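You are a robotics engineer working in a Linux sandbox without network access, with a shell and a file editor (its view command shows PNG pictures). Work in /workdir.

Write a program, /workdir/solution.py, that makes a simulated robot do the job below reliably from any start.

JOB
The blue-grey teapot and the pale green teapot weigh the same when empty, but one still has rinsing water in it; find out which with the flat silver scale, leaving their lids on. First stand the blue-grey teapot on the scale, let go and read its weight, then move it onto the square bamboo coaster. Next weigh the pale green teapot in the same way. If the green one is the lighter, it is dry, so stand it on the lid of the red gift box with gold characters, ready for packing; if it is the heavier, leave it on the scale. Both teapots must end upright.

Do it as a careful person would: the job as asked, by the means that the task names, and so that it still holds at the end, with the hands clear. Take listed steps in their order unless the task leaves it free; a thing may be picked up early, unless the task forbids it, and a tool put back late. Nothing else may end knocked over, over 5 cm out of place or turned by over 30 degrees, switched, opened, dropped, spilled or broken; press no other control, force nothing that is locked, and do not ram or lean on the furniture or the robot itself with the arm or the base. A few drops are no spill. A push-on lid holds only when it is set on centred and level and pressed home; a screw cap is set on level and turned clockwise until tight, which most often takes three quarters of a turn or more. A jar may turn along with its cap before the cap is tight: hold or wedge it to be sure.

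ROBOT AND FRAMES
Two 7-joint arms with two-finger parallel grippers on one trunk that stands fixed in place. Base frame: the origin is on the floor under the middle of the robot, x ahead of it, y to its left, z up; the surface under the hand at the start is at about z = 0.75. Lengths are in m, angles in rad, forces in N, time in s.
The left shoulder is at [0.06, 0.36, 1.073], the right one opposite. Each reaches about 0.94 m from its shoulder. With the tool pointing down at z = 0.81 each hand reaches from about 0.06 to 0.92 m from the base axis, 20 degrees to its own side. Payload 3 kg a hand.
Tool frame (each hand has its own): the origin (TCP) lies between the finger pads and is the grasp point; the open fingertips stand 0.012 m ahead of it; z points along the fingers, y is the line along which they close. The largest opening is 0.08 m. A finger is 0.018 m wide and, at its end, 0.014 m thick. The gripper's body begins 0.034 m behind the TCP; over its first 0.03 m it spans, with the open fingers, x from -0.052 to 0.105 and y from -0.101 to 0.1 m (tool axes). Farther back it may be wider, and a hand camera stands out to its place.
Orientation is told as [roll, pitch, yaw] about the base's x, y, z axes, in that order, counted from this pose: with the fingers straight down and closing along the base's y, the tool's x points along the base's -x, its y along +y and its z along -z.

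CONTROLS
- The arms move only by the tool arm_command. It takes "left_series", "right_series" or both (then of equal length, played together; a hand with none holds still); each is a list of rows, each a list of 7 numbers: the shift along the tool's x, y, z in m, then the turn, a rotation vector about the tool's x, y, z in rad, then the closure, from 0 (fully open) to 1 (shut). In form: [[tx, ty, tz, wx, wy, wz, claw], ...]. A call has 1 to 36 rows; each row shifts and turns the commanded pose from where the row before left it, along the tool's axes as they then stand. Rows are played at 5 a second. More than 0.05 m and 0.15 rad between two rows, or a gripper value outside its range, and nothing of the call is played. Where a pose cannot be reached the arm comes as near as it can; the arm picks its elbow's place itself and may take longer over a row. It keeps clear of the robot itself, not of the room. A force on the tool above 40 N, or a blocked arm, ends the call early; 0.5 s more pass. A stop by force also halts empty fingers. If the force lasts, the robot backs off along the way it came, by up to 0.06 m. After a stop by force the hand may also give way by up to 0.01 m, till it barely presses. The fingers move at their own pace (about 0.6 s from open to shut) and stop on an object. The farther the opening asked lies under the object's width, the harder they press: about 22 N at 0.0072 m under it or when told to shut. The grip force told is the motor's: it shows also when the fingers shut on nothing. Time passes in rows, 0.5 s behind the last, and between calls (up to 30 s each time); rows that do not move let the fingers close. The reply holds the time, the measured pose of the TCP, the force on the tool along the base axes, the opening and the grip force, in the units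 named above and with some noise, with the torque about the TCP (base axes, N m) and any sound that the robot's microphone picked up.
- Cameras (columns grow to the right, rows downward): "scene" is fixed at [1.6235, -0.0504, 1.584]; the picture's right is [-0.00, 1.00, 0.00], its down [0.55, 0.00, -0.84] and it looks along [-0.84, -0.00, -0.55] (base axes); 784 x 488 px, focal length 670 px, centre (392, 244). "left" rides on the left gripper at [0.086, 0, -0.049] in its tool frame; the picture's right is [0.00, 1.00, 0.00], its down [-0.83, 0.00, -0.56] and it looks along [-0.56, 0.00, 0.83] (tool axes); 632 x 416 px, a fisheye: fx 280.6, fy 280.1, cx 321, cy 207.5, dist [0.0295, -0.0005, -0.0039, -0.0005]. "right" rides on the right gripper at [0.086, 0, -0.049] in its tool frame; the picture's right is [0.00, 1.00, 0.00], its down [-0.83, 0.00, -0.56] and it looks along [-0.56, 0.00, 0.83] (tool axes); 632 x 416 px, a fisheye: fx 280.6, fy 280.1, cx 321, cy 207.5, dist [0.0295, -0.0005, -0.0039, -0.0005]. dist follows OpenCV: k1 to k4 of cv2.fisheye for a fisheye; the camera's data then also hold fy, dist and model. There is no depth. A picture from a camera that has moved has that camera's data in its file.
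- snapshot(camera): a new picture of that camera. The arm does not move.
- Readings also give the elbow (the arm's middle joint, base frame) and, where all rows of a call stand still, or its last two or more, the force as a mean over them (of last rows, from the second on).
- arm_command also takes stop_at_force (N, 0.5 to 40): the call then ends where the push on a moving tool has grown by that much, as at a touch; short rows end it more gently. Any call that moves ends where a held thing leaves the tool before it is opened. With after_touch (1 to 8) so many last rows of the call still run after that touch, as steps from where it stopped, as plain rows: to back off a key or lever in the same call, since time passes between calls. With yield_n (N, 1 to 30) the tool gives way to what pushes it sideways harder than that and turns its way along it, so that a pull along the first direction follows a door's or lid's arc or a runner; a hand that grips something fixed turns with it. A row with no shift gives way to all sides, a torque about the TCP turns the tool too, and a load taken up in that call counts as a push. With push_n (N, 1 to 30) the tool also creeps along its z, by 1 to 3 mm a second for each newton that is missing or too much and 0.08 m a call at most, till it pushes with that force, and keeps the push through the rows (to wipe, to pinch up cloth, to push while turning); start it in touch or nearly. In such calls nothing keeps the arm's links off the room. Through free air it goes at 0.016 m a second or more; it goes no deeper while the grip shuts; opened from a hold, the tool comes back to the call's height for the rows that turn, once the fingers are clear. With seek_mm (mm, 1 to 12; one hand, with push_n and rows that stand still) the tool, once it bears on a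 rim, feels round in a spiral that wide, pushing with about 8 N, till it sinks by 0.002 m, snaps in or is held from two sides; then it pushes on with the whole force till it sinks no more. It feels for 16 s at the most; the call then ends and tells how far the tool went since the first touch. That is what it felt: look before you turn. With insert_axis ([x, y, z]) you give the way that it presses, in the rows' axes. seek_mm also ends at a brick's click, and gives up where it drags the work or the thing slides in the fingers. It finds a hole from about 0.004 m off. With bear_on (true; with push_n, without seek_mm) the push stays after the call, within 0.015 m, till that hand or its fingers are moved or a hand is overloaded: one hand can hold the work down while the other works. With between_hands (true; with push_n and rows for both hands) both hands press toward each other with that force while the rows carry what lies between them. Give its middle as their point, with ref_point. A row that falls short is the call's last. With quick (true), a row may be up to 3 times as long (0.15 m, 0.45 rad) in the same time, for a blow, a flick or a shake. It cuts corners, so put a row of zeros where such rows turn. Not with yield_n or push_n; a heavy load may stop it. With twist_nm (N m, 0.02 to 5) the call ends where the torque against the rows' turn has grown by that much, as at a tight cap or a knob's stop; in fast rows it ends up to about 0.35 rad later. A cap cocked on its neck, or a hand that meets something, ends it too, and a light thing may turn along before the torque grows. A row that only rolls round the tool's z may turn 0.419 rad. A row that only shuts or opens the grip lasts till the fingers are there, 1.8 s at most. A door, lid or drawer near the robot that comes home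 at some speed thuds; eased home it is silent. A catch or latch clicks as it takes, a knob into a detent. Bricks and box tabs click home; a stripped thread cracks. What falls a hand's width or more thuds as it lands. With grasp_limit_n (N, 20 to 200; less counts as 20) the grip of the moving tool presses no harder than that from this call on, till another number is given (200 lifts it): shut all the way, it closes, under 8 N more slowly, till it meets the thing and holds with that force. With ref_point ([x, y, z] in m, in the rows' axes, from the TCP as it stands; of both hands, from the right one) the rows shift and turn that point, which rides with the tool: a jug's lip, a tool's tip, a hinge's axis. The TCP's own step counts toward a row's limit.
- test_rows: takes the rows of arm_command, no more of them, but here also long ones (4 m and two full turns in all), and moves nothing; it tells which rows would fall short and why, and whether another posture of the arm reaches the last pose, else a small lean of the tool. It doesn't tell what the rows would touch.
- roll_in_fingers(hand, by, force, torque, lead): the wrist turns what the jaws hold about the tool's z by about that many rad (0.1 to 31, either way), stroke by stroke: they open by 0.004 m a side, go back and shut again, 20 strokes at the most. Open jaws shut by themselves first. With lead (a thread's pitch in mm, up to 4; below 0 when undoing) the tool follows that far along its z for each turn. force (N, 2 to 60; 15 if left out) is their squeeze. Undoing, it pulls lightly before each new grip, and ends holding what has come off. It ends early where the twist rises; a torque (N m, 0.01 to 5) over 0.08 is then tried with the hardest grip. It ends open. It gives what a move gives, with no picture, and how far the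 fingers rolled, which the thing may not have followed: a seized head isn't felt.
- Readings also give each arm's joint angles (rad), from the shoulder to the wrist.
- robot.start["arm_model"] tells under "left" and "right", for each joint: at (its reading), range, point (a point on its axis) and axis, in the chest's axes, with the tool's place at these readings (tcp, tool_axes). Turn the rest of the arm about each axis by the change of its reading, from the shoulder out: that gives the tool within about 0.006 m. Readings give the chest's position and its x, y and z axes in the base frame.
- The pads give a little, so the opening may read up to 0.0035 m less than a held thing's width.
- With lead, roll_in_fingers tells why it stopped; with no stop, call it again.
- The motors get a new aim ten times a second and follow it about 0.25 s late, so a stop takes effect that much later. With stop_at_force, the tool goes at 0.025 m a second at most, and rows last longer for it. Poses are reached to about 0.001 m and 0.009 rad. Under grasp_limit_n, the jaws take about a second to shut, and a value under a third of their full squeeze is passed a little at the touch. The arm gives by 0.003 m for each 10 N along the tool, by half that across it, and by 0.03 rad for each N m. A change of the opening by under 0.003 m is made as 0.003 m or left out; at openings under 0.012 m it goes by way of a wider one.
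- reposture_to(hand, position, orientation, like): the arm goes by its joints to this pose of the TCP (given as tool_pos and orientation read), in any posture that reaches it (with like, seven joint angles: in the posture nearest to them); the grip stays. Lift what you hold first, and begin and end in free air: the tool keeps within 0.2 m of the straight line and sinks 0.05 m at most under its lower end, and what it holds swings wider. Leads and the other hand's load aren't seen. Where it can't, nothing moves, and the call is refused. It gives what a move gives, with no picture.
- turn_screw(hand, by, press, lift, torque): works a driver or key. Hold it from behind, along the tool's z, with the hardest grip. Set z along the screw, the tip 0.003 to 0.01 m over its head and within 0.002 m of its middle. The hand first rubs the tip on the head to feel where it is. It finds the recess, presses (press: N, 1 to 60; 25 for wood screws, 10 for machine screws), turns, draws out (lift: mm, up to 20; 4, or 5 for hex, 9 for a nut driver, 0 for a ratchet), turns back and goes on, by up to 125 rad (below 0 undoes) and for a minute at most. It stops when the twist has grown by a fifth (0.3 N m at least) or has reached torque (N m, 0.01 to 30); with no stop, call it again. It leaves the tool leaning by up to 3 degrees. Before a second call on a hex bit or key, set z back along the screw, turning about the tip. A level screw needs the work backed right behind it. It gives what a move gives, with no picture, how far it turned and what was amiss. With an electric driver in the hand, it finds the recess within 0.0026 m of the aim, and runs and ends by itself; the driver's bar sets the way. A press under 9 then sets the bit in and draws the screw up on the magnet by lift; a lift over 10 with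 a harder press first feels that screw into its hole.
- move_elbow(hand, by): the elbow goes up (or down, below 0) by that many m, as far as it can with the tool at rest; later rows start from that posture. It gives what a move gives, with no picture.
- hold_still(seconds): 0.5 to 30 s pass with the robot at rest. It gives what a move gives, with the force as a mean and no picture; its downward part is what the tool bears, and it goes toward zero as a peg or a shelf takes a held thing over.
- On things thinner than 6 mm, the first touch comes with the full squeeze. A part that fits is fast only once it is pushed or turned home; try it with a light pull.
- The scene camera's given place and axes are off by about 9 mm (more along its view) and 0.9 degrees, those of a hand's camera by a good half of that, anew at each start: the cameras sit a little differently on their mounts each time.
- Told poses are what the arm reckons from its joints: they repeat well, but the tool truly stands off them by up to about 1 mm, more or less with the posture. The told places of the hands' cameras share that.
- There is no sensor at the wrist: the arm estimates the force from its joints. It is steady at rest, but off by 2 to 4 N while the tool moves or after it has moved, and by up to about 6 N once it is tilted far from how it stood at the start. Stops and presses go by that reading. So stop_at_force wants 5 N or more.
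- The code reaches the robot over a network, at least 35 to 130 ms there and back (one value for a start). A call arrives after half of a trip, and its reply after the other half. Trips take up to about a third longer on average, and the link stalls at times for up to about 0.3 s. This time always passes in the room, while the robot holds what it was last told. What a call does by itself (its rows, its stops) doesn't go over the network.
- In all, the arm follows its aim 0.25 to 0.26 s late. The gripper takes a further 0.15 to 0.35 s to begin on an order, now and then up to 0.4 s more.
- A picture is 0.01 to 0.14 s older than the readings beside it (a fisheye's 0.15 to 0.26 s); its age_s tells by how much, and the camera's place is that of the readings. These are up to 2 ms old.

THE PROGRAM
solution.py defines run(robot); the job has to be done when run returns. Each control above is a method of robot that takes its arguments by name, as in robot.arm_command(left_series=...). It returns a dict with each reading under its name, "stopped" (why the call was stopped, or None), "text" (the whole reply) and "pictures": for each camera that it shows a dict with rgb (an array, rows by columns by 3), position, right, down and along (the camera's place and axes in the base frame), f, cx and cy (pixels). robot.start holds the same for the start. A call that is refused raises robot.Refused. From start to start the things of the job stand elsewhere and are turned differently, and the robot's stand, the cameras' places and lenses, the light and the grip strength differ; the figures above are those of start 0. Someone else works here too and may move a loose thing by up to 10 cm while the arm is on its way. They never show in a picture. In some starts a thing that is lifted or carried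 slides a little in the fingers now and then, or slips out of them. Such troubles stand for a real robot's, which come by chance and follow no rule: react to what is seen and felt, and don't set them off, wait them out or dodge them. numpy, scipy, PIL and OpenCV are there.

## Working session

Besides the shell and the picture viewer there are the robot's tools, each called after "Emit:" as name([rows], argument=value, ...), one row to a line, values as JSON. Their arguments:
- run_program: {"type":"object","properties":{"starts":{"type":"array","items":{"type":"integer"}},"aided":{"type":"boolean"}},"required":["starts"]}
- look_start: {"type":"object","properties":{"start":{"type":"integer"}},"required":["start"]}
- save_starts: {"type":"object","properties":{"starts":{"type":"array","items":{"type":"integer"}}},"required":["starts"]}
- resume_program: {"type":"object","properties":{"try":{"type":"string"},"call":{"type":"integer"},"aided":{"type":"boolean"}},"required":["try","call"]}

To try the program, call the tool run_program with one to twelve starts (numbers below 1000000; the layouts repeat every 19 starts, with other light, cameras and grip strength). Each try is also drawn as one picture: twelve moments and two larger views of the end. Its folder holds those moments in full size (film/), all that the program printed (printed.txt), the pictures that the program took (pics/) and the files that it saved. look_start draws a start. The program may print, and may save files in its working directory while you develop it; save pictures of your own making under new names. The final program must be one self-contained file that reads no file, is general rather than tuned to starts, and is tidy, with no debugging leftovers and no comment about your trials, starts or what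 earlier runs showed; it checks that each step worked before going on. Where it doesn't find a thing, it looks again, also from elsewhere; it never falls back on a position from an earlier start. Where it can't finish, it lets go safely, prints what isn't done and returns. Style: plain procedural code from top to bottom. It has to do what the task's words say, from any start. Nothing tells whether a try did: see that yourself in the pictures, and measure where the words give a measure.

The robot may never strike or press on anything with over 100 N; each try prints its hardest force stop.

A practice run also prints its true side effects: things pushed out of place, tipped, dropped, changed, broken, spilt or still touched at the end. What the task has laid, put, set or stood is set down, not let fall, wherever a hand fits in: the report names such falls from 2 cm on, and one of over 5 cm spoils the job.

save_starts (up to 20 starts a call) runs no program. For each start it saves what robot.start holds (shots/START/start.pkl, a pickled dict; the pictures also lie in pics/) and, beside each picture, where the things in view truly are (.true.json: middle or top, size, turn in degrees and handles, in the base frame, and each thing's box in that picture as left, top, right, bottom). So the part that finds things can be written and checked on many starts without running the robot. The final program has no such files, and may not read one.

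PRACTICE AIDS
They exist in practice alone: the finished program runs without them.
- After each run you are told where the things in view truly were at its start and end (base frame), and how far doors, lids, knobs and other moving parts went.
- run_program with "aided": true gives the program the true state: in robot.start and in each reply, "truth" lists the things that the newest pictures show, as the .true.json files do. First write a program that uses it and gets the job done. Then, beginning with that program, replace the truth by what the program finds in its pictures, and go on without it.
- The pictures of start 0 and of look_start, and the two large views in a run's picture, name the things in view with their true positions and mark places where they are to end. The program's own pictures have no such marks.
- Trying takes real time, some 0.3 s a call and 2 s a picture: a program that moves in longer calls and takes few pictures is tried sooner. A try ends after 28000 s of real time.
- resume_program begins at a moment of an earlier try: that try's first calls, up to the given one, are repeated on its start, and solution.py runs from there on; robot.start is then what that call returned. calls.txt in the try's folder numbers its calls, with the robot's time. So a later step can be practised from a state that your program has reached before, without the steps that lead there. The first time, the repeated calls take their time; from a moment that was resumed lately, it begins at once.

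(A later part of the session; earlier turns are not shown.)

```bash
cd /workdir && cat perturb.py devtail.py build.py && cat runs/017_start56/out.txt | cut -c1-220 | head -150; ls runs/017_start56
```

```text
_put, _carry = put_pot, carry
_rng = []
def _shift(thing):
    if not _rng: _rng.append(np.random.default_rng(int(abs(NOW['robot'].start['left_tool_pos'][0]) * 1e4)))
    d = _rng[0].uniform(0.03, 0.1) * heading(_rng[0].uniform(0, 7))
    FOUND[thing] = FOUND[thing][0] + d, FOUND[thing][1]; _p('   PERTURB', thing, d)
def put_pot(name, place):
    if np.linalg.norm(FOUND[name][0] - goal_on(place)) > 0.05:
        _shift(name)
        if place != 'gift box': _shift(place)
    return _put(name, place)
_lp = locate_place
def locate_place(place):
    _shift(place); _lp(place)


# ================================================================ practice logging
import pickle, traceback, time as _time
_OUT = open('out.txt', 'w'); _LOG = []; _T = {}
np.set_printoptions(precision=4, suppress=True, linewidth=200)
def _p(*a): print(f"{NOW['readings']['clock']:6.1f}", *a, file=_OUT, flush=True)
def _short(x):
    if isinstance(x, dict): return 'view:' + x['hand'] if 'hand' in x else '{}'
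    if isinstance(x, (list, tuple)): return '(' + ' '.join(_short(y) for y in x) + ')'
    if isinstance(x, (float, np.floating)): return f'{x:.3f}'
    return str(x)
def _wrap(name, enter=False):
    f = globals()[name]
    def g(*a, **k):
        if enter: _p('>', name, _short(a))
        r = f(*a, **k)
        _p('  ', name, '' if enter else _short(a), '->', _short(r)); return r
    globals()[name] = g
for _n in ('calibrate_mount', 'find_place', 'likely_pots', 'find_pot', 'handle_turn', 'read_display', 'plan_carry'): _wrap(_n)
for _n in ('take_handle', 'carry', 'put_pot'): _wrap(_n, True)
_follow, _open = follow, set_opening
def follow(hand, way, *a, **k):
    end = way[-1]
    if len(way) > 2: _p('   way top %.3f' % way[:, 2].max(), 'len %.2f' % np.linalg.norm(np.diff(way[:, :3], axis=0), axis=1).sum())
    ok = _follow(hand, way, *a, **k); r = NOW['readings']
    if not ok or OPENING[hand] == SHUT or k:
        _p('   move', hand, end[:3], 'at', r[hand + '_tool_pos'], 'w', r[hand + '_gripper_width'], 'F', r[hand + '_force'], str(r['stopped'])[:70] if not ok else '', r.get('sound', ''))
    if AIDED and OPENING[hand] == SHUT: snapshot(hand, 'held')
    return ok
def set_opening(hand, o):
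    was = OPENING[hand]; _open(hand, o); r = NOW['readings']
    if was != o and SHUT in (o, was):
        _p('   opening', o, r[hand + '_gripper_width'], r[hand + '_grasp_force'], r[hand + '_tool_pos'])
        if AIDED: snapshot(hand, 'held')
def snapshot(hand, tag=None):
    import sys
    if not tag: NOW['readings'] = NOW['robot'].hold_still(seconds=0.5)
    r = NOW['robot'].snapshot(camera=hand); tag = tag or sys._getframe(1).f_code.co_name
    for t in r.get('truth', []):
        n = t['name']
        if n == 'teapot':
            n = 'blue' if t['size'][0] < 0.124 else 'green'
            q, R = tool_frame(hand, NOW['readings']); a = np.radians(t['yaw'] + 180)
            if np.linalg.norm(q - t['centre']) < 0.2:
                _p('      true', n, (t['centre'] - heading(a) * (0.009 if n == 'blue' else 0.01))[:2], t['foot_top_z'][0], f'turn {wrap(a):.3f} tilt', t['tilt'], 'handle in tool', np.round((t['handles'][0] - q) @ R * 1000) if tag == 'held' else '')
        _T[n] = t
    _LOG.append(dict(cam=hand, tag=tag, pic=r['pictures'][hand], T=dict(_T), FOUND=dict(FOUND), r={k: v for k, v in NOW['readings'].items() if k not in ('pictures', 'truth', 'text')}))
    return make_view(hand, r['pictures'][hand], NOW['readings'])
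_run = run
def run(robot):
    global AIDED
    AIDED = 'truth' in robot.start
    try: _run(robot)
    finally: pickle.dump(_LOG, open('log.pkl', 'wb')); _p('cpu', _time.process_time())
import sys
s=open('p1_see.py').read()+open('p2_move.py').read()
open('full.py','w').write(s)
open('solution.py','w').write(s+(open('devtail.py').read() if 'dev' in sys.argv else '')+(open('perturb.py').read() if 'perturb' in sys.argv else ''))
  13.4    calibrate_mount ((view:left view:left view:left)) -> [-0.0028  0.0022 -0.0049 -0.0014  0.0013  0.0013]
  28.5    calibrate_mount ((view:right view:right view:right)) -> [-0.0057  0.003   0.0028 -0.0001  0.0022  0.0024]
  28.5    find_place ((view:left view:left view:left view:right view:right view:right) scale [0.6 0. ] [0.44 0.6 ]) -> ([0.655  0.2145 0.768 ] 0.000 0.943)
  28.5    find_place ((view:left view:left view:left view:right view:right view:right) coaster [0.6 0. ] [0.44 0.6 ]) -> ([ 0.3694 -0.0225  0.757 ] 0.873 0.566)
  28.5    find_place ((view:left view:left view:left view:right view:right view:right) gift box [0.6 0. ] [0.44 0.6 ]) -> ([ 0.52 -0.17  0.85] 0.000 0.644)
  28.5    handle_turn ((view:left view:left view:left view:right view:right view:right) blue-grey teapot [0.7325 0.055  0.75  ]) -> (1.536 0.184)
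  28.5    handle_turn ((view:left view:left view:left view:right view:right view:right) blue-grey teapot [0.815 0.305 0.75 ]) -> (1.676 0.051)
  28.5    handle_turn ((view:left view:left view:left view:right view:right view:right) blue-grey teapot [0.83   0.1925 0.75  ]) -> (3.822 0.090)
  28.5    likely_pots ((view:left view:left view:left view:right view:right view:right) blue-grey teapot) -> (([0.7325 0.055  0.75  ] 1.536) ([0.815 0.305 0.75 ] 1.676) ([0.83   0.1925 0.75  ] 3.822))
  28.5    handle_turn ((view:left view:left view:left view:right view:right view:right) pale green teapot [ 0.8   -0.295  0.75 ]) -> (0.017 0.067)
  28.5    handle_turn ((view:left view:left view:left view:right view:right view:right) pale green teapot [ 0.88   -0.5625  0.75  ]) -> (1.117 0.064)
  28.5    likely_pots ((view:left view:left view:left view:right view:right view:right) pale green teapot) -> (([ 0.8   -0.295  0.75 ] 0.017) ([ 0.88   -0.5625  0.75  ] 1.117))
  28.5    PERTURB scale [-0.0375  0.0017  0.    ]
  44.4    find_place ((view:left) scale [0.6175 0.2162 0.768 ] 0.110) -> ([0.6505 0.2162 0.768 ] 0.000 1.034)
  44.4    PERTURB blue-grey teapot [-0.0821  0.0112  0.    ]
  44.4    PERTURB scale [0.0667 0.0106 0.    ]
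  44.4 > put_pot (blue-grey teapot scale)
  50.2       true blue [0.73 0.06] 0.75 turn 1.571 tilt 0 handle in tool 
  50.2    find_pot (view:left blue-grey teapot [0.6504 0.0662 0.75  ] 0.130) -> ([0.7294 0.0572 0.75  ] 0.788)
  50.2    handle_turn ((view:left) blue-grey teapot [0.7294 0.0572 0.75  ] None) -> (1.501 0.128)
  50.2    plan_carry (left blue-grey teapot scale) -> (left [0.7328 0.1065 0.8    1.501  0.    ] [0.6857 0.2268 0.818  3.1416 0.    ] scale)
  50.2 > take_handle (left blue-grey teapot [0.7328 0.1065 0.8    1.501  0.    ])
  53.8       true blue [0.73 0.06] 0.75 turn 1.571 tilt 0 handle in tool 
  53.8    find_pot (view:left blue-grey teapot [0.7294 0.0572 0.75  ] 0.005) -> ([0.7294 0.0577 0.75  ] 0.738)
  53.8    handle_turn ((view:left) blue-grey teapot [0.7294 0.0577 0.75  ]) -> (1.553 0.363)
  60.7    move left [0.7328 0.1068 0.812 ] at [0.7326, 0.106, 0.8125] w 0.0283 F [0.0, 0.9, 1.2]  
  63.1    move left [0.7328 0.1068 0.8   ] at [0.7325, 0.1068, 0.7988] w 0.0283 F [0.7, 0.6, 2.4]  
  64.9    opening 0.0 0.0095 21.7 [0.7327, 0.1069, 0.799]
  64.9       true blue [0.7294 0.059 ] 0.75 turn 1.501 tilt 0 handle in tool [17.  0. 15.]
  64.9    take_handle  -> True
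  64.9 > carry (left blue-grey teapot [0.6857 0.2268 0.818  3.1416 0.    ] scale)
  64.9    way top 0.859 len 0.22
  71.4    move left [0.6857 0.2268 0.859 ] at [0.6864, 0.227, 0.8588] w 0.0095 F [1.1, -0.2, -0.4]  
  71.4       true blue [0.734 0.227] 0.809 turn -3.142 tilt 1 handle in tool [17.  0. 15.]
  72.7       true blue [0.734 0.227] 0.809 turn -3.142 tilt 1 handle in tool 
  72.7    find_place ((view:left) scale [0.7352 0.2268 0.768 ] 0.110) -> ([0.6912 0.2158 0.768 ] 6.196 0.489)
  72.7    way top 0.901 len 0.04
  76.8    move left [0.6857 0.2268 0.901 ] at [0.6856, 0.227, 0.9008] w 0.0095 F [0.2, -0.5, -3.2]  
  76.8       true blue [0.733 0.227] 0.851 turn -3.142 tilt 0 handle in tool [17.  0. 15.]
  78.0       true blue [0.733 0.227] 0.851 turn -3.142 tilt 0 handle in tool 
  78.0    find_place ((view:left) scale [0.7352 0.2268 0.768 ] 0.110) -> ([0.6912 0.2158 0.768 ] 3.054 0.526)
  78.0    way top 0.901 len 0.00
  80.5    move left [0.6857 0.2268 0.901 ] at [0.6856, 0.227, 0.9008] w 0.0095 F [0.3, -0.5, -3.4]  
  80.5       true blue [0.733 0.227] 0.851 turn -3.142 tilt 0 handle in tool [17.  0. 15.]
  81.8       true blue [0.733 0.227] 0.851 turn -3.142 tilt 0 handle in tool 
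  81.8    find_place ((view:left) scale [0.7352 0.2268 0.768 ] 0.110) -> ([0.6912 0.2158 0.768 ] 3.054 0.509)
  81.8    way top 0.901 len 0.00
  84.2    move left [0.6857 0.2268 0.901 ] at [0.6854, 0.2264, 0.9017] w 0.0095 F [-0.4, 0.7, -1.7]  
  84.2       true blue [0.733 0.227] 0.852 turn -3.142 tilt 0 handle in tool [17.  1. 16.]
  85.5       true blue [0.733 0.227] 0.851 turn -3.142 tilt 0 handle in tool 
  85.5    find_place ((view:left) scale [0.7352 0.2268 0.768 ] 0.110) -> ([0.6912 0.2158 0.768 ] 3.054 0.505)
  85.5    way top 0.902 len 0.23
  93.5    move left [0.7327 0.1069 0.816 ] at [0.7336, 0.1073, 0.8154] w 0.0095 F [1.1, 0.5, -1.1]  
  93.5       true blue [0.7304 0.06  ] 0.765 turn 1.501 tilt 0 handle in tool [17. -1. 15.]
  96.3    move left [0.7336 0.1073 0.785 ] at [0.7333, 0.1071, 0.7996] w 0.0095 F [0.7, 0.7, -0.9] stopped in row 11 (left hand): the force on the tool changed by as muc 
  96.3       true blue [0.7304 0.06  ] 0.75 turn 1.501 tilt 0 handle in tool [17. -0. 16.]
  98.3    opening 0.028 0.0283 0.0 [0.7334, 0.1072, 0.7996]
  98.3       true blue [0.7304 0.06  ] 0.75 turn 1.501 tilt 0 handle in tool [17.  1. 16.]
  98.3    carry  -> None
 105.9       true blue [0.7304 0.06  ] 0.75 turn 1.501 tilt 0 handle in tool 
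 105.9    find_pot (view:left blue-grey teapot [0.7303 0.0578 0.75  ] 0.130) -> ([0.7298 0.0578 0.75  ] 0.799)
 105.9    handle_turn ((view:left) blue-grey teapot [0.7298 0.0578 0.75  ] 1.508) -> (1.501 0.337)
 132.9    find_place ((view:left view:left view:left view:right view:right view:right) scale [0.6 0. ] [0.44 0.6 ]) -> ([0.655  0.2145 0.768 ] 0.000 0.947)
 143.9       true blue [0.7304 0.06  ] 0.75 turn 1.501 tilt 0 handle in tool 
 143.9    find_pot (view:left blue-grey teapot [0.7298 0.0578 0.75  ] 0.130) -> ([0.7298 0.0583 0.75  ] 0.821)
 143.9    handle_turn ((view:left) blue-grey teapot [0.7298 0.0583 0.75  ] 1.501) -> (1.501 0.330)
 143.9    plan_carry (left blue-grey teapot scale) -> (left [0.7332 0.1077 0.8    1.501  0.    ] [0.6235 0.2145 0.818  3.1416 0.    ] scale)
 143.9 > take_handle (left blue-grey teapot [0.7332 0.1077 0.8    1.501  0.    ])
 147.5       true blue [0.7304 0.06  ] 0.75 turn 1.501 tilt 0 handle in tool 
 147.5    find_pot (view:left blue-grey teapot [0.7298 0.0583 0.75  ] 0.005) -> ([0.7298 0.0578 0.75  ] 0.710)
 147.5    handle_turn ((view:left) blue-grey teapot [0.7298 0.0578 0.75  ]) -> (1.501 0.380)
 154.5    move left [0.7332 0.1074 0.812 ] at [0.7334, 0.1066, 0.8117] w 0.028 F [1.3, 0.3, 1.3]  
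 157.0    move left [0.7332 0.1074 0.8   ] at [0.7336, 0.1074, 0.8001] w 0.028 F [1.9, -0.7, 2.0]  
 158.8    opening 0.0 0.0092 21.5 [0.7331, 0.1083, 0.8002]
 158.8       true blue [0.7294 0.06  ] 0.75 turn 1.501 tilt 0 handle in tool [16. -0. 16.]
 158.8    take_handle  -> True
 158.8 > carry (left blue-grey teapot [0.6235 0.2145 0.818  3.1416 0.    ] scale)
 158.8    way top 0.860 len 0.22
 165.5    move left [0.6235 0.2145 0.8602] at [0.6239, 0.2136, 0.8593] w 0.0092 F [-0.1, -1.1, -2.7]  
 165.5       true blue [0.672 0.214] 0.808 turn -3.142 tilt 0 handle in tool [16.  0. 16.]
 166.8       true blue [0.672 0.214] 0.808 turn -3.142 tilt 0 handle in tool 
 166.8    find_place ((view:left) scale [0.673  0.2145 0.768 ] 0.110) -> ([0.651 0.22  0.768] 0.000 0.859)
 172.2    move left [0.6238 0.2134 0.785 ] at [0.6239, 0.2135, 0.8185] w 0.0092 F [0.1, 0.4, -0.8] stopped in row 19 (left hand): the force on the tool changed by as muc 
 172.2       true blue [0.672 0.214] 0.768 turn -3.142 tilt 0 handle in tool [16.  0. 17.]
 174.2    opening 0.028 0.0283 0.1 [0.6239, 0.2135, 0.8185]
 174.2       true blue [0.672 0.214] 0.768 turn -3.142 tilt 0 handle in tool [16.  0. 17.]
 174.2    carry  -> None
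 181.8       true blue [0.672 0.214] 0.768 turn -3.142 tilt 0 handle in tool 
 181.8    find_pot (view:left blue-grey teapot [0.6734 0.2135 0.768 ] 0.130) -> ([0.6744 0.213  0.768 ] 0.835)
 181.8    handle_turn ((view:left) blue-grey teapot [0.6744 0.213  0.768 ] -3.142) -> (3.159 0.172)
 181.8    find_place ((view:left) scale [0.669 0.22  0.768] 0.100) -> ([0.6525 0.22   0.768 ] 0.000 0.929)
 181.8    put_pot  -> left
 185.8       true blue [0.672 0.214] 0.768 turn -3.142 tilt 0 handle in tool 
 185.8    find_place ((view:left) scale [0.6525 0.22   0.768 ] 0.100) -> ([0.6525 0.22   0.768 ] 0.000 1.086)
 185.8    read_display (view:left) -> 199
 189.7       true blue [0.672 0.214] 0.768 turn -3.142 tilt 0 handle in tool 
 189.7    find_place ((view:left) scale [0.6525 0.22   0.768 ] 0.100) -> ([0.6525 0.22   0.768 ] 0.000 0.895)
 189.7    read_display (view:left) -> 199
 189.7    PERTURB coaster [-0.0428  0.0388  0.    ]
 194.6    find_place ((view:left) coaster [0.3266 0.0163 0.757 ] 0.110) -> ([ 0.3679 -0.0212  0.757 ] 0.873 0.538)
 194.6    PERTURB blue-grey teapot [0.0532 0.0007 0.    ]
 194.6    PERTURB coaster [ 0.0539 -0.0657  0.    ]
 194.6 > put_pot (blue-grey teapot coaster)
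 199.8       true blue [0.672 0.214] 0.768 turn -3.142 tilt 0 handle in tool 
 199.8    find_pot (view:left blue-grey teapot [0.7276 0.2137 0.768 ] 0.130) -> ([0.6746 0.2137 0.768 ] 0.842)
 199.8    handle_turn ((view:left) blue-grey teapot [0.6746 0.2137 0.768 ] None) -> (3.142 0.065)
 199.8    plan_carry (left blue-grey teapot coaster) -> (left [0.6251 0.2137 0.818  3.1416 0.    ] [ 0.3722 -0.0869  0.807   3.1416  0.    ] coaster)
 199.8 > take_handle (left blue-grey teapot [0.6251 0.2137 0.818  3.1416 0.    ])
 203.8       true blue [0.672 0.214] 0.768 turn -3.142 tilt 0 handle in tool 
 203.8    find_pot (view:left blue-grey teapot [0.6746 0.2137 0.768 ] 0.005) -> ([0.6746 0.2132 0.768 ] 0.650)
 203.8    handle_turn ((view:left) blue-grey teapot [0.6746 0.2132 0.768 ]) -> (3.142 0.304)
 210.7    move left [0.6251 0.2135 0.83  ] at [0.625, 0.2135, 0.8302] w 0.0283 F [1.7, 0.2, 1.7]  
 213.1    move left [0.6251 0.2135 0.818 ] at [0.6245, 0.214, 0.8179] w 0.0283 F [0.0, -0.5, 1.8]  
 214.9    opening 0.0 0.0092 21.9 [0.6245, 0.2141, 0.818]
 214.9       true blue [0.672 0.214] 0.768 turn -3.142 tilt 0 handle in tool [16. -0. 16.]
 214.9    take_handle  -> True
 214.9 > carry (left blue-grey teapot [ 0.3722 -0.0869  0.807   3.1416  0.    ] coaster)
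 214.9    way top 0.918 len 0.66
 232.8    move left [ 0.3722 -0.0869  0.849 ] at [0.3725, -0.0867, 0.8492] w 0.0092 F [0.3, 1.3, 0.6]  
 232.8       true blue [ 0.424  -0.0862] 0.792 turn 3.124 tilt 18 handle in tool [12.  2. 20.]
 234.1       true blue [ 0.424  -0.0862] 0.792 turn 3.124 tilt 18 handle in tool 
 234.1    find_place ((view:left) coaster [ 0.4217 -0.0869  0.757 ] 0.110) -> ([ 0.3673 -0.0213  0.757 ] 0.873 0.595)
 234.1    way top 0.933 len 0.33
 246.9    move left [0.3545 0.0265 0.849 ] at [0.3544, 0.0262, 0.8478] w 0.0092 F [-0.8, -0.6, -0.6]  
 246.9       true blue [ 0.3682 -0.0227] 0.791 turn 1.815 tilt 18 handle in tool [13.  1. 20.]
 248.2       true blue [ 0.3682 -0.0227] 0.791 turn 1.815 tilt 18 handle in tool 
 248.2    find_place ((view:left) coaster [ 0.3673 -0.0213  0.757 ] 0.110) -> ([ 0.3655 -0.0213  0.757 ] 0.873 0.563)
 254.1    move left [0.3543 0.0263 0.785 ] at [0.3547, 0.0262, 0.7976] w 0.0092 F [0.5, 0.3, -1.7] stopped in row 24 (left hand): the force on the tool changed by as muc 
 254.1       true blue [ 0.3682 -0.0227] 0.74 turn 1.815 tilt 18 handle in tool [13.  2. 20.]
 256.1    opening 0.028 0.0283 0.0 [0.3546, 0.0263, 0.7976]
 256.1       true blue [ 0.3733 -0.0297] 0.757 turn 1.833 tilt 0 handle in tool [5. 4. 7.]
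 256.1    carry  -> None
 263.9       true blue [ 0.3733 -0.0297] 0.757 turn 1.833 tilt 0 handle in tool 
 263.9    find_pot (view:left blue-grey teapot [ 0.3677 -0.0214  0.757 ] 0.130) -> ([ 0.3737 -0.0329  0.757 ] 0.528)
 263.9    handle_turn ((view:left) blue-grey teapot [ 0.3737 -0.0329  0.757 ] None) -> (1.833 0.473)
 263.9    find_place ((view:left) coaster [ 0.3673 -0.0213  0.757 ] 0.100) -> ([0.4048 0.0444 0.757 ] 0.000 0.133)
 263.9    plan_carry (left blue-grey teapot coaster) -> (left [0.3608 0.0149 0.807  1.8326 0.    ] [0.3545 0.0265 0.807  1.8326 0.    ] coaster)
 263.9 > take_handle (left blue-grey teapot [0.3608 0.0149 0.807  1.8326 0.    ])
 267.8       true blue [ 0.3733 -0.0297] 0.757 turn 1.833 tilt 0 handle in tool 
 267.8    find_pot (view:left blue-grey teapot [ 0.3737 -0.0329  0.757 ] 0.005) -> ([ 0.3737 -0.0334  0.757 ] 0.485)
 267.8    handle_turn ((view:left) blue-grey teapot [ 0.3737 -0.0334  0.757 ]) -> (1.833 0.545)
 274.6    move left [0.3608 0.0146 0.819 ] at [0.361, 0.0145, 0.819] w 0.0274 F [0.0, -2.2, 2.7]  
 277.1    move left [0.3608 0.0146 0.807 ] at [0.361, 0.0148, 0.8066] w 0.0274 F [0.0, -0.4, 1.7]  
 278.9    opening 0.0 0.0092 21.8 [0.3611, 0.0148, 0.8066]
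 278.9       true blue [ 0.3733 -0.0307] 0.757 turn 1.833 tilt 0 handle in tool [18. -0. 16.]
 278.9    take_handle  -> True
 278.9 > carry (left blue-grey teapot [0.3545 0.0265 0.807  1.8326 0.    ] coaster)
 278.9    way top 0.849 len 0.05
 282.4    move left [0.3545 0.0265 0.8486] at [0.3546, 0.0271, 0.8494] w 0.0092 F [0.2, 0.0, -2.2]  
 282.4       true blue [ 0.3663 -0.0187] 0.799 turn 1.833 tilt 1 handle in tool [17. -0. 16.]
calls.txt
film
film.png
log.pkl
out.txt
pics
printed.txt
solution.py
```

```bash
cd /workdir && python build.py dev && tail -5 solution.py && cat summ.py
```

```text
def run(robot):
    global AIDED
    AIDED = 'truth' in robot.start
    try: _run(robot)
    finally: pickle.dump(_LOG, open('log.pkl', 'wb')); _p('cpu', _time.process_time())
import sys,glob,re
for f in sorted(sum([glob.glob(f'runs/{p}/out.txt') for p in sys.argv[1:]],[])):
    L=open(f).read().split('\n');o=[];tilt=0
    for l in L:
        t=l[:6].strip();l=l[7:]
        last=lambda: float(re.findall(r'[-\d.]+',l)[-1])
        if 'find_pot' in l: o.append(('g' if ' 0.005) ->' in l else 'P')+'%02d'%round(100*last()))
        elif 'find_place' in l: o.append({'scale':'s','coaster':'c','gift box':'b'}[re.search('scale|coaster|gift box',l).group()]+'%02d'%round(100*last()))
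        elif 'read_display' in l: o.append('='+l.split('-> ')[1])
        elif 'plan_carry' in l:
            m=re.search(r'-> \((\w)\w+ \[(.*?)\]( [\d.]+)? \[(.*?)\] (.*)\)',l)
            o.append('\n  plan[%s t%.2f %s]'%(m[1],float(m[2].split()[4]),m[5]) if m else 'NOPLAN')
        elif 'PERTURB' in l: o.append('*'+l.split()[1][0])
        elif 'way top' in l: o.append('L'+l.split()[2])
        elif 'take_handle  -> False' in l: o.append('MISS')
        elif 'opening 0.0 ' in l: o.append('w'+l.split()[2])
        elif 'left the tool' in l: o.append('SLIP@'+t)
        elif l.strip().startswith('move') and 'stopped' in l and '0.785 ]' not in l and '0.785]' not in l: o.append('STOP@'+t)
        elif 'true' in l:
            tilt=max(tilt,int(re.search(r'tilt (\d+)',l)[1]))
        elif 'carry  -> ' in l: o.append('tilt%d'%tilt);tilt=0
        elif 'cpu' in l: o.append('cpu%d'%last())
    print(f.split('/')[1],' '.join(o))
```

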